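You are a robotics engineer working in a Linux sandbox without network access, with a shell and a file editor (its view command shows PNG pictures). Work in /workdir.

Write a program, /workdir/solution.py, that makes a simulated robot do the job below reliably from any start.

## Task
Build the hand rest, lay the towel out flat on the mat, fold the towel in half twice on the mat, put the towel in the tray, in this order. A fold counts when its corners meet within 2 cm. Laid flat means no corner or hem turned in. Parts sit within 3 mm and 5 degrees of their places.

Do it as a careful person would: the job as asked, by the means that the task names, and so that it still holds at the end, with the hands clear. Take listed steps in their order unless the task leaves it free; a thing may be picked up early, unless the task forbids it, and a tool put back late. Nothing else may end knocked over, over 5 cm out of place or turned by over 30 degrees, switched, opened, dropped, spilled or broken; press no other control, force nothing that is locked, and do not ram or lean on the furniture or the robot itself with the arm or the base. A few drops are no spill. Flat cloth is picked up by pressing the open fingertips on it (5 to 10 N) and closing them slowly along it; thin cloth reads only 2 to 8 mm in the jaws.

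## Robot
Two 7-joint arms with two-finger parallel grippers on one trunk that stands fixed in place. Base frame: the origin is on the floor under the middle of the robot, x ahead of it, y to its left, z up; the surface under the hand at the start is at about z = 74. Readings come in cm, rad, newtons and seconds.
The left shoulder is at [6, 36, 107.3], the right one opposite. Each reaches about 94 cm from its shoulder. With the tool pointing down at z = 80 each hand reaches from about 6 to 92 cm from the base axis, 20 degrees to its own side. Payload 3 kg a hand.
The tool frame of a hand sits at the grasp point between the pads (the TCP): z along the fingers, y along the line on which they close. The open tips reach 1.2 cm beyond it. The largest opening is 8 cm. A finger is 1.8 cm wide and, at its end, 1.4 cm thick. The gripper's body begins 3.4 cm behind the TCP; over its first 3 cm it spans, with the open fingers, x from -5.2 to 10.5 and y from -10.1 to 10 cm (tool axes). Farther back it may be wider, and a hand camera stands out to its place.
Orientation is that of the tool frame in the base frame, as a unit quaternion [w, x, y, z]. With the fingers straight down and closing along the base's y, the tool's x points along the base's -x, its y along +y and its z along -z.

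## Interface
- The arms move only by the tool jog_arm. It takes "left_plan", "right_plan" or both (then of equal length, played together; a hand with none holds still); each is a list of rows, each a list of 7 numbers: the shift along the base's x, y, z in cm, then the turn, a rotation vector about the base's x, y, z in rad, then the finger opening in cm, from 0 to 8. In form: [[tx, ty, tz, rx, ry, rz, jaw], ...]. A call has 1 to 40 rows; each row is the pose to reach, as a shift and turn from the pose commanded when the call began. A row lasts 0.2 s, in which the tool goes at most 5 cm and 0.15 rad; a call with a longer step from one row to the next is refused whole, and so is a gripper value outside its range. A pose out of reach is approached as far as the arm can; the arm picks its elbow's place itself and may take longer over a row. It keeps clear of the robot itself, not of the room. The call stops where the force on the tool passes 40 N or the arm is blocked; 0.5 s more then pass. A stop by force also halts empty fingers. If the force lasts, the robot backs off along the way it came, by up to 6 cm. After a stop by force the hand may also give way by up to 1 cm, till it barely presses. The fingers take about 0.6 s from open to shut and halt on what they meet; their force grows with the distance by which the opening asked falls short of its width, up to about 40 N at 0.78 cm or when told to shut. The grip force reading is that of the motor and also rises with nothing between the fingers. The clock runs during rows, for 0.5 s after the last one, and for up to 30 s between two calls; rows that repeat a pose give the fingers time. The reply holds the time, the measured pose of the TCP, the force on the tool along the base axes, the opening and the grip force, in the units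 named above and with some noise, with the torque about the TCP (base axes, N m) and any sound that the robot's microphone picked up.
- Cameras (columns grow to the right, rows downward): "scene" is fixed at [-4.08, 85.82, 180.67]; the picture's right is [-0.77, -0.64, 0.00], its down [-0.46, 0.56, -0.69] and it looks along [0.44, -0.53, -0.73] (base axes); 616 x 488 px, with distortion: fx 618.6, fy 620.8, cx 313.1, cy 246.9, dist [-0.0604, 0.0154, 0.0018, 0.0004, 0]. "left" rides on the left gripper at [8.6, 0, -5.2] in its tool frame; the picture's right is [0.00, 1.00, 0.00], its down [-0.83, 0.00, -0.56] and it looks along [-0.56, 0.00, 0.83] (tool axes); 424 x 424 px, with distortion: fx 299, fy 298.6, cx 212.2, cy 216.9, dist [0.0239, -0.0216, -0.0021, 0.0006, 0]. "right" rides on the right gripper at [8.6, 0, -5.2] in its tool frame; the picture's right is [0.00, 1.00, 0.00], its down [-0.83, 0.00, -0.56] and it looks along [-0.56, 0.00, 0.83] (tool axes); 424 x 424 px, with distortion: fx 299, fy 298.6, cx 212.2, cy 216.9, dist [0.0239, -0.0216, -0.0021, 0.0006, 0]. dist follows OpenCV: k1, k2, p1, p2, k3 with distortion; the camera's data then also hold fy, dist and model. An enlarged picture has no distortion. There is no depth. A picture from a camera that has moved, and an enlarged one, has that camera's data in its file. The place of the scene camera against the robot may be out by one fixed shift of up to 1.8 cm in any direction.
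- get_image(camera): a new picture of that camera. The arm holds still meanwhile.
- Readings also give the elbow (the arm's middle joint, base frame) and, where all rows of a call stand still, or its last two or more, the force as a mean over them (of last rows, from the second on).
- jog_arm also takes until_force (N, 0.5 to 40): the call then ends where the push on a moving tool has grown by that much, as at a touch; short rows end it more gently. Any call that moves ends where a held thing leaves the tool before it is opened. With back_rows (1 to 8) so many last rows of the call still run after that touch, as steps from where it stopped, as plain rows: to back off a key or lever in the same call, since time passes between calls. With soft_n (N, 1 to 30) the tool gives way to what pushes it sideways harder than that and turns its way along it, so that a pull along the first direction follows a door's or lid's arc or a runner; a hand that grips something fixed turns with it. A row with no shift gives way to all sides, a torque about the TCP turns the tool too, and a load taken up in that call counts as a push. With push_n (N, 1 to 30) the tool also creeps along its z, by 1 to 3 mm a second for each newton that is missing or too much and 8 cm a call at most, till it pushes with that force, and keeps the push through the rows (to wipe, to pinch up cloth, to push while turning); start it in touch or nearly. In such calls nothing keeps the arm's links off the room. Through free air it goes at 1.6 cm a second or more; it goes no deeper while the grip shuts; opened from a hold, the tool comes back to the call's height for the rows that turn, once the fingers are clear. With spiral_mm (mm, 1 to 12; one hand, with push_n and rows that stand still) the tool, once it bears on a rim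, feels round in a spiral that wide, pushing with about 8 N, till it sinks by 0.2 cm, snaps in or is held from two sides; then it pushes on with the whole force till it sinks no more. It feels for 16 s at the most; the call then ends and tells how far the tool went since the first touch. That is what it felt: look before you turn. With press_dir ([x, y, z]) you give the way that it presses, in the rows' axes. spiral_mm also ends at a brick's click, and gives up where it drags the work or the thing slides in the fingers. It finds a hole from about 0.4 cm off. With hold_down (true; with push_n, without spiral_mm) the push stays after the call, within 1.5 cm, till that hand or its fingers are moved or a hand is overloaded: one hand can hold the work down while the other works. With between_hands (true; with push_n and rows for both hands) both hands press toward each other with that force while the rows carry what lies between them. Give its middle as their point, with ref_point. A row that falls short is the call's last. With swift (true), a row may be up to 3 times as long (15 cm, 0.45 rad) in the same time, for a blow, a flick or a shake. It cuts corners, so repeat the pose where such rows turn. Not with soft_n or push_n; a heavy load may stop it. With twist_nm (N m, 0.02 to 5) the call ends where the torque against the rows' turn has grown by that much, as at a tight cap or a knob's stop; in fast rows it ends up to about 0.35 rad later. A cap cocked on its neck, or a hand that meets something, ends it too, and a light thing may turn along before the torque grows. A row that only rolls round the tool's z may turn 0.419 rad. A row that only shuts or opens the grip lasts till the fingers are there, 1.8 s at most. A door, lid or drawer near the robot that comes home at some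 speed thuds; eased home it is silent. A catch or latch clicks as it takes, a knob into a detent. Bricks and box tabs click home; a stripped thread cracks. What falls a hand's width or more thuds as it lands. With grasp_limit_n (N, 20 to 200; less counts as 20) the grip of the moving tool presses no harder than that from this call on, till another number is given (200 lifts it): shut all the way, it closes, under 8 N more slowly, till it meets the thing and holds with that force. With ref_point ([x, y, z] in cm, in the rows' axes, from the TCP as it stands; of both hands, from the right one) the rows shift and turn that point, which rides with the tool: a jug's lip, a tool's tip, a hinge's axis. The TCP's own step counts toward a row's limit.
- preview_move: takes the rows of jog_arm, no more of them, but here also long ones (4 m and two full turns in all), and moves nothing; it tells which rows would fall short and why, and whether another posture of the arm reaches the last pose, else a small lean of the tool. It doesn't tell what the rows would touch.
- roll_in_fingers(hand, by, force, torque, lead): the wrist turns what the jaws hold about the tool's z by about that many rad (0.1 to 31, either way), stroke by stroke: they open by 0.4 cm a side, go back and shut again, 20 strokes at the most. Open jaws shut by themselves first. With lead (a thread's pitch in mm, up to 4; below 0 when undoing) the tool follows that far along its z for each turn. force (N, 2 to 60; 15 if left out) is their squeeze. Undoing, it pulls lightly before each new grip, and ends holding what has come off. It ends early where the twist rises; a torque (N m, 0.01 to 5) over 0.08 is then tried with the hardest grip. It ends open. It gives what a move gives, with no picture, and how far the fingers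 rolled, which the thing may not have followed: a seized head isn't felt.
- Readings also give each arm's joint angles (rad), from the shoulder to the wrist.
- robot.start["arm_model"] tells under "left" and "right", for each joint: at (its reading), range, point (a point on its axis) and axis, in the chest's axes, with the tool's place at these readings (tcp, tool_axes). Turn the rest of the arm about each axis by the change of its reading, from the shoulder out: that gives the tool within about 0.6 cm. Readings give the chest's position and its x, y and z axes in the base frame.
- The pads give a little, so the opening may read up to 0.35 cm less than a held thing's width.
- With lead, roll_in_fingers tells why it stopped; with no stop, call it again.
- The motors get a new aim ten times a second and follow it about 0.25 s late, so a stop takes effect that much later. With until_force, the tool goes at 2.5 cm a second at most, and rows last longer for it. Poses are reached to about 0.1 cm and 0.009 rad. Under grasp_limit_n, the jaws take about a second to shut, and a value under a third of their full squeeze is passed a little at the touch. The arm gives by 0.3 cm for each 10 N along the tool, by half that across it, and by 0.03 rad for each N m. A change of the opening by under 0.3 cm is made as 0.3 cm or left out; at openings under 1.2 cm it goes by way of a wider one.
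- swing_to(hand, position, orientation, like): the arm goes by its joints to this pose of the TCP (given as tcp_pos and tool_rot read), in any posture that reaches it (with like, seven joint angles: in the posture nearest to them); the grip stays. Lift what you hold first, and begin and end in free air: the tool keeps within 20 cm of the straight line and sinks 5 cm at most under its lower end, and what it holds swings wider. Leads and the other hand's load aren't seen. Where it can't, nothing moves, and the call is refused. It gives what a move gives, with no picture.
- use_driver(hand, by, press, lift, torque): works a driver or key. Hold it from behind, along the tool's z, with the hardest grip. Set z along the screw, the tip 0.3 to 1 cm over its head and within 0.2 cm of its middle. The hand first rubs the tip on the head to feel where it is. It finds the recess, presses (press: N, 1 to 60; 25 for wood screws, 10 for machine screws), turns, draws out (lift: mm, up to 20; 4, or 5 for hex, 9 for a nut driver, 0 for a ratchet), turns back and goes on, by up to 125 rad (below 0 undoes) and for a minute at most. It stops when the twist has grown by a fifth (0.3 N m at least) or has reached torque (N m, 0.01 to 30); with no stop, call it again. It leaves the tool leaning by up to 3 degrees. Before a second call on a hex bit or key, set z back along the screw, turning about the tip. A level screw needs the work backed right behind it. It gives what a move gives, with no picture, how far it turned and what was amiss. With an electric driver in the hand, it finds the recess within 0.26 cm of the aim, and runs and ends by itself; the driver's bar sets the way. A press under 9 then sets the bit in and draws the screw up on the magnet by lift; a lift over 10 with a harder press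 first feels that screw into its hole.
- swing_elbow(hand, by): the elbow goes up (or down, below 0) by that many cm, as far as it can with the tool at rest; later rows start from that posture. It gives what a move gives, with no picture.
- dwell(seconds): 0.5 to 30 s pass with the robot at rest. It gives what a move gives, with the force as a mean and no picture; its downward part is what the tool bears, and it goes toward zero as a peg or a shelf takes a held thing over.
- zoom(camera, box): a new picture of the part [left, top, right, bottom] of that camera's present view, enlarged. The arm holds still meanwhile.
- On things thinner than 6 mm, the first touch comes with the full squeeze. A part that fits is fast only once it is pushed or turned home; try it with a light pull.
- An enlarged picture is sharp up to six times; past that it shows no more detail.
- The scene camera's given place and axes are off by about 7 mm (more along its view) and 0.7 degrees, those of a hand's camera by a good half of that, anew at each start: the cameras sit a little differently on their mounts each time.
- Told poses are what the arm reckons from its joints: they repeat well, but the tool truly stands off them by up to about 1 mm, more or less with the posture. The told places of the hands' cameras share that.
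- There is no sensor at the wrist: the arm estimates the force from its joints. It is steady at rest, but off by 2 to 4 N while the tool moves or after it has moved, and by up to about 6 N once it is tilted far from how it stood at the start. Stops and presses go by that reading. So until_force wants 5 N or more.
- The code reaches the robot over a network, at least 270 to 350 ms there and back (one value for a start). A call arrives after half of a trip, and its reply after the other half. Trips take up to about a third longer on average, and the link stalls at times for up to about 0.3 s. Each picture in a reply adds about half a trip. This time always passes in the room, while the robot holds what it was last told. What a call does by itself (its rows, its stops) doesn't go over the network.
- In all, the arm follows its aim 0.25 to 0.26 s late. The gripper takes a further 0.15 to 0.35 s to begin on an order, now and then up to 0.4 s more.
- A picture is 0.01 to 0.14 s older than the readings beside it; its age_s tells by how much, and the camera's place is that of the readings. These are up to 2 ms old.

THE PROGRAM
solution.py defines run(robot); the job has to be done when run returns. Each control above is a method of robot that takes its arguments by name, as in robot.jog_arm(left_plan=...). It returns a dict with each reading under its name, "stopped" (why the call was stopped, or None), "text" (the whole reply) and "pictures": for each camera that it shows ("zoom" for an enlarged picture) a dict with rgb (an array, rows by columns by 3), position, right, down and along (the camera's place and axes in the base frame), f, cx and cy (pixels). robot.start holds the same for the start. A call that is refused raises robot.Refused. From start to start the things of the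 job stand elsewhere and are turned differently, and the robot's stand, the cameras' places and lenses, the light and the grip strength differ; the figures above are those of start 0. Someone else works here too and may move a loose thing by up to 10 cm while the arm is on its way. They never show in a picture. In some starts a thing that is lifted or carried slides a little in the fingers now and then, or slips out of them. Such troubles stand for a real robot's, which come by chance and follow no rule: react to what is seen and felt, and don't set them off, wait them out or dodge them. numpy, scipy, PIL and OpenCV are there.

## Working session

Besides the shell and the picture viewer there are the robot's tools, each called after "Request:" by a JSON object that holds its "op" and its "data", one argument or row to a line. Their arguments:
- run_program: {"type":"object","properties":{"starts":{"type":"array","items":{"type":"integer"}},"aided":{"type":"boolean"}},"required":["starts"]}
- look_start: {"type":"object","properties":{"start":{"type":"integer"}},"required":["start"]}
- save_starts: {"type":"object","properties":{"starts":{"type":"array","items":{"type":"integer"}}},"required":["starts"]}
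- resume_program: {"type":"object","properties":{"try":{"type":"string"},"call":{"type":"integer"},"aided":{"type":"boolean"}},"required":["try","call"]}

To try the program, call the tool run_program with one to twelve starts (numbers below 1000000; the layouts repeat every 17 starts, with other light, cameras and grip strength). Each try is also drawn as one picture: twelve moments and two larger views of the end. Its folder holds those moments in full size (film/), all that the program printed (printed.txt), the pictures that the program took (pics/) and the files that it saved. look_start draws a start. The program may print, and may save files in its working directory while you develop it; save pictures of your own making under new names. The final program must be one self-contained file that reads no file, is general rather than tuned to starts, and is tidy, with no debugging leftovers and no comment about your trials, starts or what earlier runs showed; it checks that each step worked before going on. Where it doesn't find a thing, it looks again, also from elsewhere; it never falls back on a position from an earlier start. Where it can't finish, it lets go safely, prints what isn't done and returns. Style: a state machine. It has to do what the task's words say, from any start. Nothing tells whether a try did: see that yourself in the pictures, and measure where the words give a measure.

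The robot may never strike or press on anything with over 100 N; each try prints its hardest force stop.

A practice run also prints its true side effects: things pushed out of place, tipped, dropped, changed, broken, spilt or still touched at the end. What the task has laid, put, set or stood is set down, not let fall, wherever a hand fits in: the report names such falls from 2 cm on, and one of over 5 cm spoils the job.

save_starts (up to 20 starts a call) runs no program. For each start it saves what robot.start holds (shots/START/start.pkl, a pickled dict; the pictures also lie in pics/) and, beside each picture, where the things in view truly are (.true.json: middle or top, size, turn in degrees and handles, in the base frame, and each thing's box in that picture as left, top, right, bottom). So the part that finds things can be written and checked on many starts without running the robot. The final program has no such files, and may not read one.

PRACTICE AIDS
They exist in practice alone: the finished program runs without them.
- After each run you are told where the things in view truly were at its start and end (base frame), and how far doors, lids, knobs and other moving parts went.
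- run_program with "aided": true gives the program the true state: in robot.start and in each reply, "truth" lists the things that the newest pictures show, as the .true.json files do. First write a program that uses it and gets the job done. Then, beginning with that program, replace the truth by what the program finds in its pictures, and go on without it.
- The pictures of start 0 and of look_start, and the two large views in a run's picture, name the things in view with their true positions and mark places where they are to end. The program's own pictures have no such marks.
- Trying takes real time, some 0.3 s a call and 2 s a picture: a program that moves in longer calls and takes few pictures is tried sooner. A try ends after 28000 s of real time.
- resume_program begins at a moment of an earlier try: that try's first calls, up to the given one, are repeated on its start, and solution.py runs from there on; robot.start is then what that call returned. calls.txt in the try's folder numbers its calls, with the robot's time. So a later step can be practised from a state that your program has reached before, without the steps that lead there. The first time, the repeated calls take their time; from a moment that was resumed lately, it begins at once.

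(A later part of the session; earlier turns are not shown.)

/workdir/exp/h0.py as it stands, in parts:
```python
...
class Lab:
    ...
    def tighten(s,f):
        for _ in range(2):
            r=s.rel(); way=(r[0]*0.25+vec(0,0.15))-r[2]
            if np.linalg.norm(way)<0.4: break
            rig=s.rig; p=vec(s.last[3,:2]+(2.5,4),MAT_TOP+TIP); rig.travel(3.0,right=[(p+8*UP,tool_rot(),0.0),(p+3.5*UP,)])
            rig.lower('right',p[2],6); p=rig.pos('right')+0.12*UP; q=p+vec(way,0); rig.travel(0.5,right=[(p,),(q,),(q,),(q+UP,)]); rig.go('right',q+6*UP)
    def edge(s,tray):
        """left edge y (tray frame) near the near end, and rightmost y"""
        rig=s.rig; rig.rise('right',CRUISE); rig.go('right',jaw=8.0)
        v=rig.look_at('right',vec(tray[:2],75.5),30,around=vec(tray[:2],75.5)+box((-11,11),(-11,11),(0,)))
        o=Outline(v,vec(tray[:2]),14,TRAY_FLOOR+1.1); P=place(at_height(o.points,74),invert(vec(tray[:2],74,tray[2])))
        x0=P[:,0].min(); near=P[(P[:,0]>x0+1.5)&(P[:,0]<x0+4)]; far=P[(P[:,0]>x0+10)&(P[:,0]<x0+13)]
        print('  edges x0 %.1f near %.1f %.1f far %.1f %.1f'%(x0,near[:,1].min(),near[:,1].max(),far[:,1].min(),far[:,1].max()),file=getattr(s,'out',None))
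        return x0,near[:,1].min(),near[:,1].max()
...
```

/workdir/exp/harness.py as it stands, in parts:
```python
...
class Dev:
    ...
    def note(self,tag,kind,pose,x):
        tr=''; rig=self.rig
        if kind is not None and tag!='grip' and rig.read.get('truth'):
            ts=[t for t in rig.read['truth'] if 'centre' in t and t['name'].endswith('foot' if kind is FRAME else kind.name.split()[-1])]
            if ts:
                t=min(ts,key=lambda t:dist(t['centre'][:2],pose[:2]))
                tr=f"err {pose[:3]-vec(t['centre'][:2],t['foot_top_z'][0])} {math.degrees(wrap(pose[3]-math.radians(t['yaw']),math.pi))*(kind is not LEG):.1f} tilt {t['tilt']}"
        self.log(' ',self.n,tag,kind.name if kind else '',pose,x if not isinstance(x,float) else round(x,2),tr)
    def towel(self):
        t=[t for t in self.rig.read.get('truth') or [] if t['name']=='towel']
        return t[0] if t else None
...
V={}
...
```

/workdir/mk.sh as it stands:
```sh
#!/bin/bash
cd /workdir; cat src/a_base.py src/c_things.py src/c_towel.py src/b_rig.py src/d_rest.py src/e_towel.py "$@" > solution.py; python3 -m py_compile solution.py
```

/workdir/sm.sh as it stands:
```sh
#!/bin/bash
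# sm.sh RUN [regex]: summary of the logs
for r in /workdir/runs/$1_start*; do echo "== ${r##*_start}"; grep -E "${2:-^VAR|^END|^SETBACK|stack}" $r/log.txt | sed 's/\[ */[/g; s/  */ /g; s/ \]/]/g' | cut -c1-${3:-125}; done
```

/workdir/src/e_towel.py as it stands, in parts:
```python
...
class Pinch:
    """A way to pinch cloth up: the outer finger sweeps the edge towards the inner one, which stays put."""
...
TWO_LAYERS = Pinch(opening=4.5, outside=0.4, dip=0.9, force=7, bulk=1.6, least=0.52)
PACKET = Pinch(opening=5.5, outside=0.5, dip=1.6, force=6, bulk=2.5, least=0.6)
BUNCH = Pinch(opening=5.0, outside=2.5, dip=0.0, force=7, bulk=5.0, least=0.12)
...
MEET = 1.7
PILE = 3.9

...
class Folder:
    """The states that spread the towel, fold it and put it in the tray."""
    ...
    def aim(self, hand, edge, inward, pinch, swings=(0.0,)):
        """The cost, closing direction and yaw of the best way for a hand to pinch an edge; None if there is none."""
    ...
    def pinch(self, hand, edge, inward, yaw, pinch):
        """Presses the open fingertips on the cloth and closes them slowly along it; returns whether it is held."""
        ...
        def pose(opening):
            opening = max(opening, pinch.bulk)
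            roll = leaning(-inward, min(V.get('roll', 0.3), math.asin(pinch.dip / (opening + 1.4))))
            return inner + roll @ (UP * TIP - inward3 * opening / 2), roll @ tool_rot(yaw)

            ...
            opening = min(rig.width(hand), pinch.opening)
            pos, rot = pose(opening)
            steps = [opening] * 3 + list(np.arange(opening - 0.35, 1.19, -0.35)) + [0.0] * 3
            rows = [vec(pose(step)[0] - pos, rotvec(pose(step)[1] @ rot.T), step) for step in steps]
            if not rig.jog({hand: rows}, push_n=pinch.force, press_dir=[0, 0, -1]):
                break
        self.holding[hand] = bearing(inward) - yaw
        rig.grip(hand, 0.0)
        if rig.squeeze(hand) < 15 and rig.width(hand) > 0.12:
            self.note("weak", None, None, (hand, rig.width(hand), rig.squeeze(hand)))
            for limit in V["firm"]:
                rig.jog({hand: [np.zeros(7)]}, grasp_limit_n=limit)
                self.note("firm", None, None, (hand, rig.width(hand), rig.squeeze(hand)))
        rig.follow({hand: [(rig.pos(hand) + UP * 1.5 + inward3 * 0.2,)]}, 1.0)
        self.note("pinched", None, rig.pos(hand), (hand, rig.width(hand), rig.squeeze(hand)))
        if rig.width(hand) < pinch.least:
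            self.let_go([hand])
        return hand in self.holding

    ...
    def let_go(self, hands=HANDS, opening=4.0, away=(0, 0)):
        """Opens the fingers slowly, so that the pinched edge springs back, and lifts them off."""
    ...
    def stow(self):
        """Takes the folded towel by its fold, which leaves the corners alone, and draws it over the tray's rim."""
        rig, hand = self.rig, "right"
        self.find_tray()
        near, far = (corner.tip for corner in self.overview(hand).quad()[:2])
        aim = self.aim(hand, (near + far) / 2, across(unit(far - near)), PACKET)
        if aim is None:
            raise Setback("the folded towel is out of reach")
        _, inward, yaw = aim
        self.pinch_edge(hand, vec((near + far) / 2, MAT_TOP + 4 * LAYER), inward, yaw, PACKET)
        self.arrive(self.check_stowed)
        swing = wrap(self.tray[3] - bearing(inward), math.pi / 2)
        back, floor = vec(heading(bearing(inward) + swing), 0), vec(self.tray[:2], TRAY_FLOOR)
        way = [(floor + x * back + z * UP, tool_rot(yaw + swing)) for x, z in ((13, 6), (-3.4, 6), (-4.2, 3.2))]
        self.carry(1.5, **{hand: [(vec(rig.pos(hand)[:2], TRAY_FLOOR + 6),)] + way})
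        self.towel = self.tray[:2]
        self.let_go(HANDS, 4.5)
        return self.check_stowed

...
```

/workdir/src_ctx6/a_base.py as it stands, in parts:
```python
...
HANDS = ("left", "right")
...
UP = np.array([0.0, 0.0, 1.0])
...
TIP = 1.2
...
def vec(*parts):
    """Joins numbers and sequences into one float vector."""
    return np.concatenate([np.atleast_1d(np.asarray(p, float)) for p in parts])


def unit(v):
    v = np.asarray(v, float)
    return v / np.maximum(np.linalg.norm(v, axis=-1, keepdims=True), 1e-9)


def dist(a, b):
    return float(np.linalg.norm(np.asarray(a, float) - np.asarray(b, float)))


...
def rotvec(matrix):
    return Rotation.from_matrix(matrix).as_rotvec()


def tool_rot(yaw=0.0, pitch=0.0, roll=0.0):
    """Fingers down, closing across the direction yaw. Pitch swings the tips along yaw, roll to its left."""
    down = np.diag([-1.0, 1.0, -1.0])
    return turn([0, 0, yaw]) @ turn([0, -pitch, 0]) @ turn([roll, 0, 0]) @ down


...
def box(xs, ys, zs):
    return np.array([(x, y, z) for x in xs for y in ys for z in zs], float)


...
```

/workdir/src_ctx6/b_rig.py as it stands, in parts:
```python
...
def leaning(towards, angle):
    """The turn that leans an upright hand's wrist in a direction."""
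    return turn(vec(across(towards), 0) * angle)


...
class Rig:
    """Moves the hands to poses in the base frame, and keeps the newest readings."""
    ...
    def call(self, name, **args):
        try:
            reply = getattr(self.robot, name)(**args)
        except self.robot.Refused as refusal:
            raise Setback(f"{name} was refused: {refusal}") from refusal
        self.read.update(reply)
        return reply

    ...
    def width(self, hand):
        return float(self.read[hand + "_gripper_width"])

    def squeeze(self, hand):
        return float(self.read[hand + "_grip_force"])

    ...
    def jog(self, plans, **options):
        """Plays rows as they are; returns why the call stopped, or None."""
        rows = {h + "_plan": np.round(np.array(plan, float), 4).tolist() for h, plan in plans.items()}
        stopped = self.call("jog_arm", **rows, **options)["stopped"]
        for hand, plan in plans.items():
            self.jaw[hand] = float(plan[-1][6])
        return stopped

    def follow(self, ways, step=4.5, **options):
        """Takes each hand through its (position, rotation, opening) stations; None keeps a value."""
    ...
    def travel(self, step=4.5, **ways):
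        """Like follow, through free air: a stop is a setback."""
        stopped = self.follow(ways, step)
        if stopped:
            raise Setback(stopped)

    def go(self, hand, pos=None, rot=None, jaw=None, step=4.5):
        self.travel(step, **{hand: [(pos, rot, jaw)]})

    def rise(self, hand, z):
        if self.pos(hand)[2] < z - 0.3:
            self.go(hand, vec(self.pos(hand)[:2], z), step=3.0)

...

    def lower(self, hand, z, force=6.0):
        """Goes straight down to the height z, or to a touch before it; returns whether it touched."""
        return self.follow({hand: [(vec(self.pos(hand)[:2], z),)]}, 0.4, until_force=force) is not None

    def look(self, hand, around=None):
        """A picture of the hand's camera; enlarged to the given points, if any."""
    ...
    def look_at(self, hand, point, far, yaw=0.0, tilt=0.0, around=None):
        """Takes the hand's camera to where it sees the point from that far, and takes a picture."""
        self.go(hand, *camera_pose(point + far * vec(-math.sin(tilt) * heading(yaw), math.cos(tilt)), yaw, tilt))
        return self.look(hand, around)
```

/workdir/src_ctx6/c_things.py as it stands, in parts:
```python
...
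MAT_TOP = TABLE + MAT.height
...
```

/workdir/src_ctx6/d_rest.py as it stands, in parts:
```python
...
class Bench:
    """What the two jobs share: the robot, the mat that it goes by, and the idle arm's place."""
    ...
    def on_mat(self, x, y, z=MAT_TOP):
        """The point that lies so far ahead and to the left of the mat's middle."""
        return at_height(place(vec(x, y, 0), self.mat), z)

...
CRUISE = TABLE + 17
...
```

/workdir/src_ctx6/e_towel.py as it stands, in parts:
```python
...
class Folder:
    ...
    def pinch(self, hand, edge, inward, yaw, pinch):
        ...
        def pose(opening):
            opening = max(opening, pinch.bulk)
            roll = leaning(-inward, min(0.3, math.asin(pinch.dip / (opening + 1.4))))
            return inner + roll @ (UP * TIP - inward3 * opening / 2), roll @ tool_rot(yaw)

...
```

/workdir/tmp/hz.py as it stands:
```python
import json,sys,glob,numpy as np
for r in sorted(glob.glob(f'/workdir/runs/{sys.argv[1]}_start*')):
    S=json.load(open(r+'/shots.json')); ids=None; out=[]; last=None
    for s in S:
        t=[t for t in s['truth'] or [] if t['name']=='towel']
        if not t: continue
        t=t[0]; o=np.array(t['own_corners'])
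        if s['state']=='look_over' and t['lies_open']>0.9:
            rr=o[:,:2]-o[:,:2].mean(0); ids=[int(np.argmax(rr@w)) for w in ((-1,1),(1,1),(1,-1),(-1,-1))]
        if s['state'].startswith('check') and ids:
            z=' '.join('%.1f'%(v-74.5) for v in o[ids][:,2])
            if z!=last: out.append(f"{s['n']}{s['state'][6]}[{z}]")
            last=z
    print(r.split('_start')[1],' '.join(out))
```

```bash
cd /workdir && for r in runs/045_start*; do echo "== ${r##*_start} $(grep VAR $r/log.txt | cut -c14-) $(grep -hE "weak|firm  " $r/log.txt | awk '{printf "%s%s%s ", substr($2,1,1),$4,$5}' | tr -d ')' | cut -c1-150)"; grep -E "^SETBACK|^END|STOP" $r/log.txt | grep -v "held thing" | cut -c1-150; done
```

```text
== 17 (20,)} w0.41,8.4 f0.3,20.4 w0.43,8.3 f0.35,20.6 
SETBACK 176 the cushion does not go into its place
   STOP 211 stopped in row 3 (left hand): it sank and bears again, or is held from two sides; the commanded pose is now th
END None 226 514 
   STOP 423 stopped in row 10 (right hand): the force on the tool passed its limit at 40 N (the readings are from after th
   STOP 636 stopped in row 7 (right hand): the force on the tool passed its limit at 40 N (the readings are from after the
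END None 661 1528 be lo li tr re li tr re lt tp lo lo tp lo lo fo co ft ct st cs un li tr re lt tp lo lo fo co ft ct st cs
END None 672 1547 
== 18 (20, 200)} w0.36,5.0 f0.26,21.9 f0.23,41.9 w0.45,8.6 f0.38,23.1 f0.34,41.8 w0.49,6.5 f0.4,20.4 f0.34,42.1 w0.48,12.3 f0.42,20.3 f0.35,42.0 w0.35,7.5 f0.29,18.1 f
   STOP 112 stopped in row 3 (left hand): it sank and bears again, or is held from two sides; the commanded pose is now th
END None 187 371 
SETBACK 235 the pinch did not take the corner
   STOP 331 stopped in row 6 (right hand): the force on the tool passed its limit at 40 N (the readings are from after the
SETBACK 378 the pinch did not take the edge
SETBACK 402 the pinch did not take the corner
   STOP 522 stopped in row 8 (right hand): the force on the tool passed its limit at 40 N (the readings are from after the
   STOP 543 stopped in row 10 (right hand): the force on the tool passed its limit at 40 N (the readings are from after th
   STOP 544 stopped in row 6 (right hand): the force on the tool passed its limit at 40 N (the readings are from after the
END None 779 1737 be lo li tr re re lo li tr re lt tp lo lo tp lo lo tp lo re lo tp lo lo fo re lo tp re lo tp lo lo fo co ft ct st cs un li tr re lt 
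END None 790 1757 
== 19 (20,)} w0.43,11.7 f0.38,18.9 w0.34,11.0 f0.29,19.9 
   STOP 87 stopped in row 3 (left hand): it sank and bears again, or is held from two sides; the commanded pose is now th
END None 186 381 
SETBACK 232 the right arm falls short
SETBACK 306 the pinch did not take the corner
SETBACK 416 the pinch did not take the edge
   STOP 426 stopped in row 7 (left hand): the force on the tool passed its limit at 40 N (the readings are from after the 
   STOP 515 stopped in row 11 (right hand): the force on the tool passed its limit at 40 N (the readings are from after th
   STOP 692 stopped in row 13 (right hand): the force on the tool passed its limit at 40 N (the readings are from after th
   STOP 718 stopped in row 10 (right hand): the force on the tool passed its limit at 40 N (the readings are from after th
END None 784 1825 be lo li tr re lt tp re lo li tr re lt tp lo lo li re lo li tr re lt tp lo lo tp lo lo tp lo lo fo re lo tp lo lo fo co ft ct st cs 
END None 795 1846 
== 20 (20, 200)} w0.34,9.1 f0.29,19.9 f0.27,38.1 w0.36,12.6 f0.32,20.8 f0.29,38.2 w0.4,13.5 f0.36,21.4 f0.32,38.1 w0.8,12.7 f0.74,17.5 f0.65,37.7 w0.4,10.2 f0.34,20.5 
   STOP 90 stopped in row 3 (left hand): it sank and bears again, or is held from two sides; the commanded pose is now th
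END None 193 385 
SETBACK 471 the pinch did not take the corner
SETBACK 511 the pinch did not take the edge
   STOP 521 stopped in row 9 (left hand): the force on the tool passed its limit at 40 N (the readings are from after the 
   STOP 529 stopped in row 6 (right hand): the force on the tool passed its limit at 40 N (the readings are from after the
   STOP 799 stopped in row 10 (right hand): the force on the tool passed its limit at 40 N (the readings are from after th
END None 887 2047 be lo li tr re lt tp lo lo li tr re li tr re li tr re lt tp lo lo li tr re li tr re li tr re lt tp re lo tp lo lo fo re lo tp lo lo 
END None 898 2066 
== 21 (20, 200)} w0.42,7.2 f0.35,16.7 f0.32,27.2 w0.32,5.2 f0.24,15.0 f0.24,27.3 w0.45,7.4 f0.35,17.6 f0.32,27.2 w0.45,5.5 f0.38,16.2 f0.35,27.0 w0.45,7.4 f0.38,15.0 f
   STOP 121 stopped in row 3 (left hand): it sank and bears again, or is held from two sides; the commanded pose is now th
END None 193 410 
   STOP 438 stopped in row 10 (right hand): the force on the tool passed its limit at 40 N (the readings are from after th
END None 724 1694 be lo li tr re lt tp lo lo tp lo lo tp lo lo fo co ft ct st cs un li tr re lt tp lo lo li tr re lo lo tp lo lo tp lo lo fo co ft ct 
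END None 735 1713 
== 22 (20,)} w0.38,9.2 f0.27,21.5 w0.38,12.6 f0.34,22.4 
   STOP 87 stopped in row 3 (left hand): it sank and bears again, or is held from two sides; the commanded pose is now th
   STOP 119 stopped in row 3 (left hand): it sank and bears again, or is held from two sides; the commanded pose is now th
END None 192 400 
SETBACK 300 the pinch did not take the corner
   STOP 509 stopped in row 8 (right hand): the force on the tool passed its limit at 40 N (the readings are from after the
   STOP 698 stopped in row 12 (right hand): the force on the tool passed its limit at 40 N (the readings are from after th
END None 724 1721 be lo li tr re lt tp lo lo li tr re li re lo li tr re li tr re lt tp lo lo tp lo lo fo co ft ct st cs un li tr re lt tp lo lo fo co 
END None 735 1744 
== 27 (20,)} w0.36,6.9 f0.29,18.1 w0.41,9.5 f0.34,21.8 
   STOP 91 stopped in row 3 (left hand): it sank and bears again, or is held from two sides; the commanded pose is now th
SETBACK 178 the cushion does not go into its place
END None 226 506 
   STOP 371 stopped in row 7 (right hand): the force on the tool passed its limit at 40 N (the readings are from after the
   STOP 414 stopped in row 8 (right hand): the force on the tool passed its limit at 40 N (the readings are from after the
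   STOP 415 stopped in row 6 (right hand): the force on the tool passed its limit at 40 N (the readings are from after the
END None 761 1823 be lo li tr re lt tp lo lo tp lo lo fo co ft ct st cs un li tr re lt tp lo lo li tr re lt tp lo lo tp lo lo tp lo lo tp lo lo fo co 
END None 773 1845 
== 28 (20,)} w0.4,12.9 f0.36,21.2 w0.46,7.4 f0.42,21.2 
   STOP 33 stopped in row 1 (left hand): the force on the tool passed its limit at 40 N (the readings are from after the 
   STOP 88 stopped in row 3 (left hand): it sank and bears again, or is held from two sides; the commanded pose is now th
   STOP 118 stopped in row 3 (left hand): it sank and bears again, or is held from two sides; the commanded pose is now th
END None 193 381 
SETBACK 322 the pinch did not take the corner
SETBACK 542 the pinch did not take the corner
   STOP 648 stopped in row 7 (right hand): the force on the tool passed its limit at 40 N (the readings are from after the
END None 720 1624 be lo li tr re lt tp tr re lt tp lo lo tp lo lo tp re lo tp lo lo fo co ft ct st cs un li tr re lt tp re lo tp lo lo fo co ft ct st 
END None 732 1648 
== 29 (20, 200)} w0.53,10.4 f0.46,21.2 f0.43,39.1 w0.49,8.8 f0.43,21.0 f0.4,39.0 w0.36,7.5 f0.3,17.9 f0.26,38.9 w0.46,6.0 f0.4,20.9 f0.33,39.1 w0.53,7.9 f0.46,21.4 f0.
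END None 194 412 
   STOP 386 stopped in row 8 (right hand): the force on the tool passed its limit at 40 N (the readings are from after the
   STOP 634 stopped in row 6 (right hand): the force on the tool passed its limit at 40 N (the readings are from after the
   STOP 658 stopped in row 8 (right hand): the force on the tool passed its limit at 40 N (the readings are from after the
   STOP 659 stopped in row 6 (right hand): the force on the tool passed its limit at 40 N (the readings are from after the
END None 709 1620 be lo li tr re lt tp lo lo tp lo lo fo co ft ct st cs un li tr re lt tp lo lo li tr re lt tp lo lo tp lo lo fo co ft ct st cs
END None 720 1640 
== 31 (20, 200)} w0.38,13.5 f0.35,21.7 f0.32,44.0 w0.42,11.7 f0.38,23.1 f0.35,43.7 w0.42,11.2 f0.38,20.3 f0.32,44.0 w0.54,10.4 f0.45,21.7 f0.42,44.2 w0.45,11.2 f0.38,2
END None 187 392 
END None 676 1506 be lo li tr re lt tp lo lo tp lo lo tp lo lo tp lo lo fo co ft ct st cs un li tr re lt tp lo lo fo co ft ct st cs
END None 687 1526 
== 32 (20,)} w0.46,11.5 f0.41,21.7 w0.51,6.5 f0.44,21.6 
END None 185 390 
   STOP 253 stopped in row 11 (left hand): the force on the tool passed its limit at 40 N (the readings are from after the
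   STOP 364 stopped in row 8 (right hand): the force on the tool passed its limit at 40 N (the readings are from after the
   STOP 365 stopped in row 6 (right hand): the force on the tool passed its limit at 40 N (the readings are from after the
SETBACK 581 the pinch did not take the corner
END None 778 1798 be lo li tr re lt tp lo lo tp lo lo fo co ft ct st cs un li tr re li tr re lt tp lo lo fo co ft ct un li tr re lt tp re lo li tr re 
END None 790 1821 
== 33 (20, 200)} w0.42,4.0 f0.29,24.9 f0.29,25.0 w0.7,11.0 f0.64,20.4 f0.64,21.1 w0.59,6.0 f0.44,21.5 f0.44,21.1 w0.46,2.1 f0.29,24.2 f0.29,23.9 w0.44,5.3 f0.33,25.1 f
   STOP 87 stopped in row 3 (left hand): it sank and bears again, or is held from two sides; the commanded pose is now th
END None 192 407 
   STOP 431 stopped in row 8 (right hand): the force on the tool passed its limit at 40 N (the readings are from after the
   STOP 432 stopped in row 7 (right hand): the force on the tool passed its limit at 40 N (the readings are from after the
   STOP 597 stopped in row 11 (left hand): the force on the tool passed its limit at 40 N (the readings are from after the
   STOP 718 stopped in row 8 (right hand): the force on the tool passed its limit at 40 N (the readings are from after the
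END None 739 1723 be lo li tr re lt tp lo lo li tr re lt tp lo lo tp lo lo fo co ft ct st cs un li tr re li tr re li tr re lt tp lo lo tp lo lo fo co 
END None 750 1744 
```

```bash
cd /workdir && for r in runs/045_start*; do awk -v R=${r##*_start} '/^[a-z_]+ [0-9]+/{st=$1} /force on the tool/{p=1;n=$2;s=st} /TRIAL|pinched/{ if(p&&(s!="stow"||$1=="TRIAL")){ print R,n,s,($1=="TRIAL"?$2" "$3:$(NF-1)$NF); p=0}}' $r/log.txt; done | tr '\n' ';'; echo; for s in 17 27; do grep -B7 -A3 "does not go" runs/045_start$s/log.txt | cut -c1-150; done; grep -B5 -A3 "STOP 33" runs/045_start28/log.txt | cut -c1-150;  grep -B6 "did not take the edge" runs/045_start{18,19,20}/log.txt -h | cut -c1-150
```

```text
17 423 stow F (1.38,;17 636 stow stowF (1.65,;18 331 take_pair 0.35,42.2);18 522 stow E (0.99,;18 544 stow F (1.14,;19 426 take_pair 0.38,18.2);19 515 stow F (1.54,;19 692 fold_twice 0.94,18.3);19 718 stow F (1.66,;20 521 take_pair 0.27,38.2);20 529 take_pair 0.4,38.1);20 799 stow F (1.37,;21 438 stow stowF (1.23,;22 509 stow stowE (1.18,;22 698 stow stowF (1.44,;27 371 stow E (1.06,;27 415 stow F (1.13,;28 33 stage 0.42,39.1);28 648 stow F (1.26,;29 386 stow E (0.99,;29 634 stow D (1.12,;29 659 stow F (1.55,;32 253 take_pair 0.44,21.4);32 365 stow F (1.01,;33 432 stow F (1.21,;33 597 take_pair 0.42,22.6);33 718 stow stowD (1.17,;
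set_cushion 161 345.7 q3 0.595 -0.365
  163 measure frame [62.32 45.86 74.   -2.81  0.  ] 0.9 err [0.02 0.16 0.  ] 0.8 tilt 0
  165 measure cushion [46.38  5.4  74.2   1.56  0.  ] 1.0 err [-0.02 -0.    0.  ] 0.5 tilt 0
  170 again cushion [46.37  5.4  74.2   1.56  0.  ] 1.0 err [-0.03  0.    0.  ] 0.3 tilt 0
  172 grip cushion [0. 0. 0.] 4.32 
  175 touch  [-0.   -0.04  0.58 -0.  ] True 
  176 spiral  [-0.02  0.01  0.58 -0.01] None 
SETBACK 176 the cushion does not go into its place
recover 176 395.5 q3 1.117 -0.365
survey 185 422.4 q3 -0.021 -0.365
  195 found cushion [57.55  5.71 74.28  1.57 -0.01]  err [-0.05  0.21  0.08] -0.0 tilt 0
set_cushion 163 344.8 q3 0.606 -0.012
  165 measure frame [62.68 45.49 74.   -2.81  0.  ] 0.9 err [0.08 0.09 0.  ] 0.1 tilt 0
  167 measure cushion [46.83  5.45 74.2   1.57  0.  ] 1.0 err [0.13 0.05 0.  ] 0.0 tilt 0
  172 again cushion [46.79  5.59 74.2   1.57  0.  ] 1.0 err [0.09 0.19 0.  ] -0.0 tilt 0
  174 grip cushion [0. 0. 0.] 4.37 
  177 touch  [ 0.02 -0.04  0.81 -0.  ] True 
  178 spiral  [ 0.14  0.08  0.78 -0.02] None 
SETBACK 178 the cushion does not go into its place
recover 178 396.1 q3 1.124 -0.014
survey 187 423.2 q3 -0.017 -0.014
  197 found cushion [57.84  4.38 74.3   1.58  0.  ]  err [0.14 0.08 0.1 ] -0.4 tilt 0
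  24 found leg [38.17 20.82 74.1   0.    0.  ]  err [-0.23  0.02  0.1 ] -0.0 tilt 0
  24 found leg [63.88 37.83 73.98  0.    0.  ]  err [-0.12  0.03 -0.02] -0.0 tilt 0
stage 24 35.8 q3 0.106 -0.269
  26 measure cradle [46.08 27.94 74.    1.59  0.  ] 1.0 err [-0.12  0.04  0.  ] 0.0 tilt 0
  31 again cradle [46.08 27.87 74.    1.59  0.  ] 1.0 err [-0.12 -0.03  0.  ] -0.1 tilt 0
   STOP 33 stopped in row 1 (left hand): the force on the tool passed its limit at 40 N (the readings are from after the 
  33 grip cradle [0. 0. 0.] 5.56 
survey 37 66.5 q3 0.351 -0.269
  48 found cushion [53.16 28.02 74.24  1.6  -0.  ]  err [-0.14  0.02  0.24] 0.4 tilt 0
  364 hang  [ 1.   12.5  13.2   0.36  0.26] False 
look_over 366 796.4 q3 0.656 0.188
  371 outline area 885 open 0.99 len  sides [29.23 29.08 29.39 29.24] (d0.9 e0.2) (d0.9 e0.2) (d1.1 e0.3) (d1.6 e0.3)
      own [[38.1, 12.8, 74.5], [38.2, -16.5, 74.5], [67.4, -16.4, 74.9], [67.5, 12.5, 74.8]]
fold_once 371 804.8 q3 0.19 0.201
  377 pinched  [64.5  10.37 76.94] ('left', 0.0, 32.5) 
SETBACK 378 the pinch did not take the edge
--
look_over 404 941.6 q3 0.665 0.113
  409 outline area 887 open 1.0 len  sides [29.32 29.33 29.11 29.01] (d1.0 e0.1) (d1.0 e0.0) (d1.2 e0.1) (d1.7 e0.2)
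      own [[33.0, 8.3, 74.5], [62.3, 7.8, 74.5], [62.6, -21.4, 74.7], [33.1, -20.9, 74.5]]
fold_once 409 950.5 q3 0.14 0.164
   STOP 415 stopped in row 2 (left hand): the held thing left the tool; the commanded pose is now the measured one
  415 pinched  [59.48  5.55 76.93] ('left', 0.0, 6.2) 
SETBACK 416 the pinch did not take the edge
--
look_over 499 1158.9 q3 0.244 0.372
  504 outline area 881 open 0.99 len  sides [29.24 28.77 28.88 29.36] (d0.9 e0.2) (d0.9 e0.2) (d1.2 e0.2) (d1.5 e0.2)
      own [[67.5, -5.7, 74.8], [38.2, -6.7, 74.5], [38.1, 22.9, 74.5], [67.4, 23.1, 74.5]]
fold_once 504 1167.5 q3 -0.147 0.361
   STOP 510 stopped in row 2 (left hand): the held thing left the tool; the commanded pose is now the measured one
  510 pinched  [64.47 20.74 76.82] ('left', 0.0, 29.0) 
SETBACK 511 the pinch did not take the edge
```

```bash
cd /workdir && ./sm.sh 045 "stack twice|stack stowed|^unfold" 100 | sed 's/stack //; s/ way.*//' | awk '/^==/{printf "\n%s\n",$0; next}{print}' | grep -v "^$" | cut -c1-80 | paste - - | head -70
```

```text
== 17	 388 twice l 0 (0.5 -0.6) (-0.2 0.1) (0.1 0.8) max 1.5 seen 1.1
 395 twice l 1 (0.6 -0.9) (-0.2 -0.2) (0.2 0.4) max 1.4 seen 1.3	 484 stowed l 0 (0.5 -0.2) (-0.4 -0.1) (-0.4 1.0) max 1.5 seen 0.9
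unfold 494 1134.0 q3 -0.026 0.031	 578 twice l 0 (0.4 -0.5) (-0.2 0.3) (0.1 0.4) max 1.0 seen 1.1
 651 stowed l 0 (0.7 -0.2) (-0.0 0.3) (0.3 1.1) max 1.3 seen 0.9	== 18
 480 twice l 0 (-0.2 -0.6) (-0.6 -0.3) (-0.1 0.8) max 1.4 seen 1.3	 487 twice l 1 (-0.1 -0.7) (-0.5 -0.4) (-0.2 0.3) max 1.0 seen 0.8
 494 twice l 2 (-0.1 -0.7) (-0.5 -0.4) (-0.2 0.3) max 1.0 seen 0.7	 585 stowed l 0 (0.9 -0.7) (0.2 -0.6) (0.1 0.3) max 1.3 seen 0.8
unfold 595 1296.0 q3 -0.417 0.106	 690 twice l 0 (-0.2 -0.8) (-0.1 -0.8) (0.3 0.3) max 1.2 seen 1.1
 697 twice l 1 (-0.2 -0.8) (-0.1 -0.8) (-0.0 0.3) max 1.1 seen 1.0	 769 stowed l 0 (0.4 -0.3) (0.2 -0.1) (0.3 1.0) max 1.2 seen 1.1
== 19	 493 twice l 0 (0.5 -0.5) (0.2 -0.2) (0.6 1.2) max 1.7 seen 1.1
 500 twice l 1 (0.4 -0.9) (0.1 -0.7) (0.4 0.7) max 1.6 seen 1.5	 507 twice l 2 (0.5 -1.0) (0.2 -0.8) (0.4 0.3) max 1.3 seen 1.1
 592 stowed l 0 (0.8 -0.1) (0.4 -0.2) (0.3 1.1) max 1.3 seen 1.1	unfold 603 1399.5 q3 -0.01 0.379
 703 twice l 0 (0.3 -0.4) (-0.2 0.1) (-0.0 0.9) max 1.3 seen 1.4	 710 twice l 1 (0.3 -0.6) (-0.2 -0.1) (-0.1 -0.0) max 0.7 seen 1.0
 774 stowed l 0 (0.3 -0.3) (-0.2 -0.1) (-0.4 0.7) max 1.2 seen 1.1	== 20
 592 twice l 0 (0.3 -0.5) (0.1 -0.5) (-0.1 1.1) max 1.6 seen 1.2	 672 stowed l 0 (0.2 0.8) (-0.0 0.6) (-0.4 1.9) max 1.9 seen 1.8
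unfold 680 1572.9 q3 -0.033 -0.4	 783 twice l 0 (0.1 -0.3) (-0.6 -0.5) (-0.6 0.5) max 1.1 seen 0.9
 790 twice l 1 (0.2 -0.4) (-0.4 -0.6) (-0.3 0.4) max 1.0 seen 0.9	 879 stowed l 0 (0.4 -0.8) (0.5 0.1) (0.0 1.5) max 2.3 seen 2.5
== 21	 353 twice l 0 (-0.1 -0.4) (-0.5 0.1) (-0.2 0.9) max 1.3 seen 0.8
 451 stowed l 0 (0.2 1.0) (-0.3 0.7) (-0.2 2.1) max 2.1 seen 2.1	unfold 459 1031.5 q3 -0.031 0.501
 641 twice l 0 (-0.3 -0.5) (-0.7 -0.5) (0.2 0.8) max 1.6 seen 1.5	 648 twice l 1 (-0.3 -0.5) (-0.7 -0.6) (-0.3 0.4) max 1.1 seen 0.8
 716 stowed l 0 (0.1 1.8) (-0.3 1.3) (-0.1 2.7) max 2.7 seen 2.4	== 22
 433 twice l 0 (0.3 -0.6) (-0.2 -0.6) (0.2 0.8) max 1.5 seen 1.0	 522 stowed l 0 (1.0 0.2) (0.5 0.1) (0.1 1.4) max 1.5 seen 1.1
unfold 533 1276.8 q3 -0.438 0.321	 633 twice l 0 (0.2 -0.3) (-0.3 0.4) (-0.3 0.9) max 1.3 seen 1.4
 640 twice l 1 (0.4 -0.5) (-0.1 -0.0) (-0.0 0.4) max 1.0 seen 1.1	 713 stowed l 0 (0.5 -0.3) (0.2 -0.6) (0.1 0.2) max 0.8 seen 0.8
== 27	 363 twice l 0 (0.3 -0.7) (-0.4 -0.4) (0.3 0.5) max 1.2 seen 1.0
 454 stowed l 0 (0.5 -0.0) (-0.1 -0.2) (-0.3 1.0) max 1.3 seen 1.2	unfold 464 1085.6 q3 -0.026 0.065
 677 twice l 0 (0.2 -0.2) (-0.4 -0.2) (0.3 1.1) max 1.5 seen 1.2	 684 twice l 1 (0.2 -0.3) (-0.4 -0.4) (0.2 0.7) max 1.3 seen 1.1
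 750 stowed l 0 (0.2 -0.1) (-0.5 -0.3) (-0.4 0.9) max 1.2 seen 1.0	== 28
 408 twice l 0 (-0.3 -0.5) (-0.5 -0.4) (-0.1 0.5) max 1.0 seen 1.0	 415 twice l 1 (-0.3 -0.5) (-0.5 -0.5) (-0.2 0.3) max 0.9 seen 0.7
 487 stowed l 0 (-0.0 -0.5) (-0.0 -0.8) (-0.1 0.3) max 1.1 seen 1.0	unfold 497 1105.0 q3 -0.422 0.478
 614 twice l 0 (-0.2 -0.3) (-0.5 -0.3) (-0.3 0.7) max 1.0 seen 1.3	 621 twice l 1 (-0.1 -0.6) (-0.4 -0.7) (-0.3 0.2) max 0.9 seen 1.3
 628 twice l 2 (-0.1 -0.6) (-0.4 -0.8) (-0.3 0.2) max 1.0 seen 1.1	 709 stowed l 0 (0.7 -0.4) (0.4 -0.6) (0.2 0.5) max 1.1 seen 1.4
== 29	 335 twice l 0 (0.0 -0.6) (-0.4 -0.2) (-0.0 0.6) max 1.2 seen 0.9
 425 stowed l 0 (0.1 1.3) (-0.5 1.5) (-0.5 2.8) max 2.8 seen 2.7	unfold 433 963.4 q3 -0.01 -0.049
 592 twice l 0 (0.1 -0.3) (-0.4 -0.1) (0.2 1.0) max 1.3 seen 1.1	 599 twice l 1 (0.1 -0.3) (-0.4 -0.2) (0.0 0.7) max 1.0 seen 0.9
 606 twice l 2 (0.2 -0.3) (-0.4 -0.2) (0.0 0.4) max 0.7 seen 0.8	 698 stowed l 0 (0.1 -0.0) (-0.4 -0.4) (-0.6 0.8) max 1.2 seen 1.5
== 31	 392 twice l 0 (0.5 -0.6) (-0.3 -0.4) (-0.0 0.9) max 1.6 seen 1.0
 399 twice l 1 (0.9 -1.2) (0.1 -1.1) (0.4 0.1) max 1.5 seen 1.2	 471 stowed l 0 (1.8 -0.5) (0.8 -0.6) (-0.1 0.8) max 2.3 seen 1.9
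unfold 479 1060.4 q3 -0.028 0.464	 577 twice l 0 (-0.1 -0.5) (-0.0 -0.6) (-0.3 0.6) max 1.2 seen 1.1
 584 twice l 1 (-0.0 -0.7) (-0.0 -0.8) (-0.2 0.2) max 1.0 seen 1.2	 663 stowed l 0 (0.0 1.5) (0.1 0.7) (0.1 1.6) max 1.6 seen 1.7
== 32	 314 twice l 0 (-0.1 -0.6) (-0.6 -0.1) (0.6 0.5) max 1.3 seen 1.3
 321 twice l 1 (-0.1 -0.7) (-0.6 -0.1) (-0.1 0.3) max 1.0 seen 0.8	 404 stowed l 0 (0.0 -0.6) (-0.5 -0.8) (-0.3 0.7) max 1.5 seen 1.1
unfold 415 928.6 q3 -0.009 -0.148	 528 twice l 0 (0.0 -0.3) (-0.0 0.1) (0.2 2.4) max 2.7 seen 2.9
 535 twice l 1 (0.4 -1.8) (0.2 -1.5) (0.1 0.0) max 1.8 seen 1.8	unfold 535 1225.4 q3 -0.009 -0.562
 679 twice l 0 (-0.0 -0.4) (-0.4 0.0) (0.3 0.9) max 1.3 seen 1.1	 686 twice l 1 (-0.0 -0.5) (-0.4 -0.1) (-0.3 0.4) max 0.9 seen 0.7
 767 stowed l 0 (0.4 -0.4) (-0.3 -0.7) (-0.3 0.4) max 1.1 seen 1.1	== 33
 373 twice l 0 (-0.2 -0.5) (-0.7 -0.3) (-0.2 0.7) max 1.2 seen 1.0	 380 twice l 1 (-0.1 -0.6) (-0.6 -0.3) (-0.1 0.5) max 1.1 seen 0.9
 471 stowed l 0 (0.4 -0.5) (-0.0 -0.8) (0.0 0.5) max 1.3 seen 1.4	unfold 481 1083.8 q3 -0.007 -0.34
 663 twice l 0 (0.2 -0.4) (-0.1 0.0) (0.6 0.5) max 1.0 seen 0.8	 670 twice l 1 (0.2 -0.4) (-0.2 0.0) (-0.1 0.4) max 0.9 seen 1.0
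 731 stowed l 0 (0.2 1.5) (-0.3 1.3) (-0.6 2.4) max 2.4 seen 2.3	
```

```bash
cd /workdir && for r in runs/045_start*; do awk -v R=${r##*_start} '/^ +[0-9]+ tray /{t=$0} /TRIAL stow/{print R,$2,$3,t}' $r/log.txt; done | sed 's/  */ /g' | sort -k2,2; for n in 031 033 044 045; do echo $n $(cat runs/${n}_*/log.txt | grep -c "^fold_once") $(cat runs/${n}_*/log.txt | grep -c "did not take the edge"); done; grep -h -A0 "tray " runs/044_*/log.txt | grep -v found | sed 's/  */ /g' | tr '\n' ';'
```

```text
18 stowA (1.01, 766 tray [-0.24 0.74] 8.94 
27 stowA (1.2, 451 tray [-0.11 0.51] 8.54 
17 stowB (1.43, 481 tray [0.14 1.71] 9.6 
28 stowB (1.39, 484 tray [0.15 1.88] 9.91 
29 stowB (1.16, 422 tray [-0.05 0.73] 8.77 
32 stowB (1.4, 764 tray [0.14 1.45] 9.27 
32 stowB (1.45, 401 tray [0.14 2.07] 9.99 
18 stowC (0.82, 582 tray [-0.21 -0.29] 8.25 
27 stowC (0.94, 747 tray [ 0.12 -0.88] 8.46 
28 stowC (1.01, 706 tray [-0.01 -1.34] 8.95 
19 stowD (1.18, 589 tray [-0.06 0.56] 8.47 
19 stowD (1.46, 771 tray [-0.23 0.24] 8.26 
20 stowD (1.06, 669 tray [-0.1 -0.51] 8.01 
21 stowD (1.19, 713 tray [ 0.07 -0.72] 8.79 
31 stowD (1.09, 660 tray [-0.11 0.18] 7.94 
33 stowD (1.17, 728 tray [ 0.01 -0.9 ] 8.92 
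33 stowD (1.43, 468 tray [0.07 0.03] 7.87 
20 stowE (1.1, 876 tray [-0.11 -0.84] 8.62 
22 stowE (1.18, 519 tray [-0.31 0.15] 8.33 
29 stowE (1.32, 695 tray [-0.04 -0.07] 7.88 
31 stowE (1.12, 468 tray [0.39 0.71] 8.46 
17 stowF (1.65, 648 tray [-0.31 0.87] 9.05 
21 stowF (1.23, 448 tray [0.2 1.24] 8.88 
22 stowF (1.44, 710 tray [-0.12 2.6 ] 10.2 
031 12 3
033 15 9
044 16 0
045 28 3
--;--;--; 356 tray [0.25 0.61] 8.38 ;--;--;--;--; 455 tray [0.03 0.35] 8.13 ;--;--;--;--; 365 tray [-0.04 -0.34] 8.09 ;--;--;--; 487 tray [-0.07 0.03] 8.07 ;--;--;--;--; 369 tray [-0.02 0.08] 8.14 ;--;--;--;--; 514 tray [0.27 0.54] 8.66 ;--;--;--;--; 365 tray [-0.11 0.41] 8.43 ;--;--;--;--; 493 tray [-0.04 0.74] 8.51 ;--;--;--;--; 379 tray [0.32 0.35] 8.53 ;--;--;--; 609 tray [ 0.26 -0.14] 8.01 ;--;--;--;--;--; 438 tray [ 0.11 -0.05] 7.88 ;--;--;--;--; 476 tray [0.14 0.35] 8.33 ;--;--;--;--; 345 tray [0.01 0.23] 7.92 ;--;--;--;--; 379 tray [-0.53 0.48] 8.83 ;
```

```bash
cd /workdir && python3 tmp/hz.py 045 | sed -E 's/ [0-9]+s\[[^]]*\]//g' | cut -c1-260; grep -B12 "arm falls short" runs/045_start19/log.txt | cut -c1-170
```

```text
17 360o[0.0 1.2 1.5 0.0] 373o[0.0 1.3 1.5 0.0] 385t[0.0 0.7 1.3 2.4] 395t[0.0 0.7 1.3 2.5] 557o[0.0 1.4 0.6 0.5] 575t[0.0 0.6 1.6 2.1]
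18 452o[0.0 1.5 1.0 0.0] 465o[0.0 1.5 0.9 0.0] 477t[0.0 0.7 1.3 2.2] 487t[0.0 0.7 1.2 2.2] 662o[0.3 1.5 1.0 0.3] 675o[0.3 1.5 0.9 0.3] 687t[0.1 0.6 1.2 1.9] 697t[0.1 0.7 1.2 1.9]
19 465o[0.0 1.9 1.2 0.0] 490t[0.0 1.0 1.5 2.6] 500t[0.0 1.1 1.6 2.7] 507t[0.0 1.0 1.6 2.7] 667o[0.0 0.5 0.5 0.5] 677o[0.0 0.4 0.5 0.5] 687o[0.0 0.4 0.6 0.4] 700t[0.0 0.4 1.3 1.9] 710t[0.0 0.4 1.2 1.8]
20 562o[0.0 1.6 1.2 0.0] 575o[0.0 1.6 1.3 0.0] 589t[0.0 0.7 1.4 2.6] 755o[0.0 0.7 1.4 0.4] 768o[0.0 0.7 1.2 0.5] 780t[0.0 0.6 1.0 1.6] 790t[0.0 0.5 1.0 1.6]
21 332o[0.0 1.6 1.1 0.0] 350t[0.0 0.9 1.6 2.2] 618o[0.1 1.4 1.0 0.0] 638t[0.1 0.8 1.4 2.4] 648t[0.1 0.7 1.3 2.4]
22 412o[0.1 1.6 1.1 0.0] 430t[0.0 0.6 1.2 2.7] 605o[0.0 0.5 1.0 0.2] 630t[0.0 0.5 1.1 1.6] 640t[0.0 0.4 1.0 1.6]
27 335o[0.0 1.9 1.2 0.0] 360t[0.0 0.5 1.0 2.2] 642o[0.0 0.7 1.9 0.0] 652o[0.0 0.7 2.0 0.0] 674t[0.0 0.5 0.9 2.5]
28 373o[0.0 1.9 0.6 0.0] 393o[0.0 1.9 0.8 0.0] 405t[0.0 1.0 1.7 2.4] 415t[0.0 1.0 1.6 2.7] 593o[0.0 1.5 0.7 0.1] 611t[0.0 0.8 1.4 1.8] 621t[0.0 0.7 1.3 1.8]
29 314o[0.0 0.7 1.2 0.4] 332t[0.0 0.5 1.1 1.7] 571o[0.0 0.8 1.7 0.0] 589t[0.0 0.5 0.9 2.1] 599t[0.0 0.5 0.9 2.2]
31 355o[0.0 1.6 1.5 0.0] 375o[0.0 1.6 1.4 0.0] 389t[0.0 0.7 1.1 2.6] 399t[0.0 0.6 1.0 2.7] 549o[0.0 1.6 1.3 0.0] 562o[0.0 1.6 1.2 0.0] 574t[0.0 0.7 1.3 2.2] 584t[0.0 0.6 1.2 2.2]
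32 293o[0.0 1.8 1.6 0.0] 311t[0.0 0.6 0.9 2.2] 321t[0.0 0.6 0.9 2.1] 500o[0.0 1.4 1.2 0.1] 510o[0.0 1.3 1.1 0.1] 525t[0.0 0.7 1.3 1.8] 535t[0.0 0.5 1.1 1.8] 651o[0.0 0.9 1.4 0.0] 664o[0.0 1.0 1.5 0.0] 676t[0.0 0.6 1.0 2.0] 686t[0.0 0.6 1.0 2.1]
33 352o[0.0 0.9 1.5 0.0] 370t[0.0 0.5 1.0 2.3] 380t[0.0 0.5 1.0 2.2] 642o[0.0 1.5 1.6 0.0] 660t[0.0 0.7 1.1 2.2]
regrasp 212 447.1 q3 0.401 1.094
  214 outline area 376 open 0.42 len 36.4 sides [ 0.   40.01  0.   40.01] (d0.9 e0.3 r36) (d2.9 e3.8 r24) (d3.0 e3.3 r2) (d3.9 e6.4 r4)
  216 corner left [57.39  2.78 74.63] doubt 0.9 err [-0.01 -0.22  0.13]
  220 weak   ('left', 0.43, 11.7) 
  221 firm   ('left', 0.38, 18.9) 
  222 pinched  [55.85  0.51 76.85] ('left', 0.38, 18.9) 
lay_triangle 222 467.9 q3 2.32 1.094
  224 hang  [ 0.   16.87 19.25  0.29  0.41] False 
take_point 226 483.6 q3 2.093 1.749
  229 outline area 383 open 0.43 len 37.8 sides [ 3.89 39.51  0.38 39.89] (d0.9 e0.2 r25) (d1.2 e0.1 r38) (d5.3 e1.4 r2) (d5.5 e8.8 r8)
  231 corner right [50.69 -7.8  75.13] doubt 1.0 err [-0.11  0.1   0.03]
   SHORT 232 righ an: row 3 (row 3: the arm would meet the other arm; short by 1.8 cm and 0.0 rad)
SETBACK 232 the right arm falls short
```

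```bash
cd /workdir && python3 - <<'E'
p='src/e_towel.py'; s=open(p).read()
s=s.replace('''        if rig.squeeze(hand) < 15 and rig.width(hand) > 0.12:
            self.note("weak", None, None, (hand, rig.width(hand), rig.squeeze(hand)))
            for limit in V["firm"]:
                rig.jog({hand: [np.zeros(7)]}, grasp_limit_n=limit)
                self.note("firm", None, None, (hand, rig.width(hand), rig.squeeze(hand)))
''','''        if rig.squeeze(hand) < 15 and rig.width(hand) > 0.12:
            rig.tighten(hand)
''')
s=s.replace("min(V.get('roll', 0.3), math.asin","min(0.3, math.asin")
s=s.replace("PACKET = Pinch(opening=5.5,","PACKET = Pinch(opening=4.3,")
s=s.replace("((13, 6), (-3.4, 6), (-4.2, 3.2))","((13, 6), (-4.2, 6), (-5, 3.2))")
s=s.replace("PILE = 3.9","PILE = 3.5")
open(p,'w').write(s)
p='src/b_rig.py'; s=open(p).read()
s=s.replace('''    def lower(self, hand, z''','''    def tighten(self, hand):
        """Makes jaws that have halted on soft cloth close on, without opening them first."""
        for limit in (20, 200):
            self.jog({hand: [np.zeros(7)]}, grasp_limit_n=limit)

    def lower(self, hand, z''')
open(p,'w').write(s)
E
sed -n 425,436p runs/045_start22/calls.txt; grep -E "^check_twice|^stow|found tray" runs/045_start22/log.txt | head -3
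cat > exp/k0.py <<'E'
def own(D): return np.array(D.towel()['own_corners'])
def setup(robot,mat,tray):
    bench=Bench(robot); bench.mat=vec(mat,74,0); rig=bench.rig; D=Dev(rig); f=Folder(bench); f.tray=vec(tray[:2],74,tray[2]); f.towel=bench.on_mat(-8,8); f.note=D.tnote
    whole=dict(rgb=np.zeros((424,424,3)),f=299.,cx=212.,cy=216.); robot.start['pictures']=dict(left=whole,right=whole)
    return bench,rig,D,f
class Lab:
    def __init__(s,D,f): s.D=D; s.f=f; s.rig=D.rig; s.rig.look('right'); s.ids=np.argsort(own(D)[:,2]); s.show('start')
    def show(s,tag):
        s.rig.look('right'); C=s.C=own(s.D)[s.ids]
        print(tag,' '.join('(%.1f %.1f %.1f)'%tuple(p-C[0]) for p in C[1:]),'z0 %.1f'%C[0,2],'max3 %.1f'%max(dist(a,b) for a in C for b in C))
    def side(s):
        rig=s.rig; p=s.C[0]; rig.rise('right',CRUISE); rig.go('right',jaw=8.0)
        rig.look_at('right',vec(p[:2]+(4,0),76),20,0.9,1.2,vec(p[:2]+(3,-2),76.5)+box((-5,5),(-5,5),(-3,4)))
    def near(s):
        rig=s.rig; p=s.C[0]; rig.rise('right',CRUISE); rig.go('right',jaw=8.0)
        rig.look_at('right',vec(p[:2]+(0,-4),76),20,0.0,1.15,vec(p[:2]+(0,-4),76.5)+box((0,),(-7,7),(-3,4)))
    def crimp(s,edge,inward,pinch,hold=0.0,shut=0.0,lift=0.0,hand='right'):
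        rig,inward3=s.rig,vec(inward,0); _,inward,yaw=s.f.aim(hand,edge,inward,pinch)
        inner=vec(edge[:2],MAT_TOP+pinch.dip)+inward3*(pinch.opening-pinch.outside)
        def pose(o):
            o=max(o,pinch.bulk); roll=leaning(-inward,min(0.3,math.asin(pinch.dip/(o+1.4))))
            return inner+roll@(UP*TIP-inward3*o/2),roll@tool_rot(yaw)
        pos,rot=pose(pinch.opening); rig.rise(hand,pos[2]+11)
        rig.travel(3.0,**{hand:[(pos+UP*11,rot,pinch.opening),(pos+UP*5,)]})
        rig.follow({hand:[(pos-2*UP,rot)]},0.4,until_force=6)
        for _ in range(5):
            o=min(rig.width(hand),pinch.opening); pos,rot=pose(o)
            steps=[o]*3+list(np.arange(o-0.35,1.19,-0.35))+[shut]*3
            rows=[vec(pose(k)[0]-pos,rotvec(pose(k)[1]@rot.T),k) for k in steps]
            if not rig.jog({hand:rows},push_n=pinch.force,press_dir=[0,0,-1]): break
        w=rig.width(hand),rig.squeeze(hand)
        if hold: rig.call('dwell',seconds=hold)
        rig.follow({hand:[(rig.pos(hand)+UP*lift,)]},1.0)
        s.f.holding[hand]=0; s.f.let_go(HANDS,4.0); return w
E
cat > exp/k1.py <<'E'
def run(robot):
    bench,rig,D,f=setup(robot,(53.5,7.4),(49.7,-24.4,-0.07)); L=Lab(D,f); L.near()
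    w=L.crimp(L.C[3],unit(vec(1,-1)),Pinch(3.4,0.3,0.0,6,0.6,0.1),lift=0.5); L.show(f'diag {w}'); L.near()
    w=L.crimp(L.C[3],unit(vec(1,-1)),Pinch(3.4,0.3,0.0,6,0.6,0.1),hold=10,lift=0.5); L.show(f'diag hold {w}'); L.near()
E
./mk.sh exp/harness.py exp/k0.py exp/k1.py
```

```text
425 1046.9 s jog_arm
426 1052.2 s jog_arm
427 1060.0 s jog_arm
428 1061.2 s jog_arm
429 1064.1 s jog_arm
430 1064.4 s get_image
431 1066.5 s jog_arm
432 1068.0 s jog_arm
433 1068.3 s zoom
434 1072.2 s jog_arm
435 1072.5 s get_image
436 1074.0 s jog_arm
  207 found tray [ 49.7  -24.47  74.    -0.07]  err [ 0.   -0.07  0.  ] -89.9 tilt 0
check_twice 427 1060.0 q3 -0.442 -0.188
stow 435 1072.2 q3 -0.44 0.232
```

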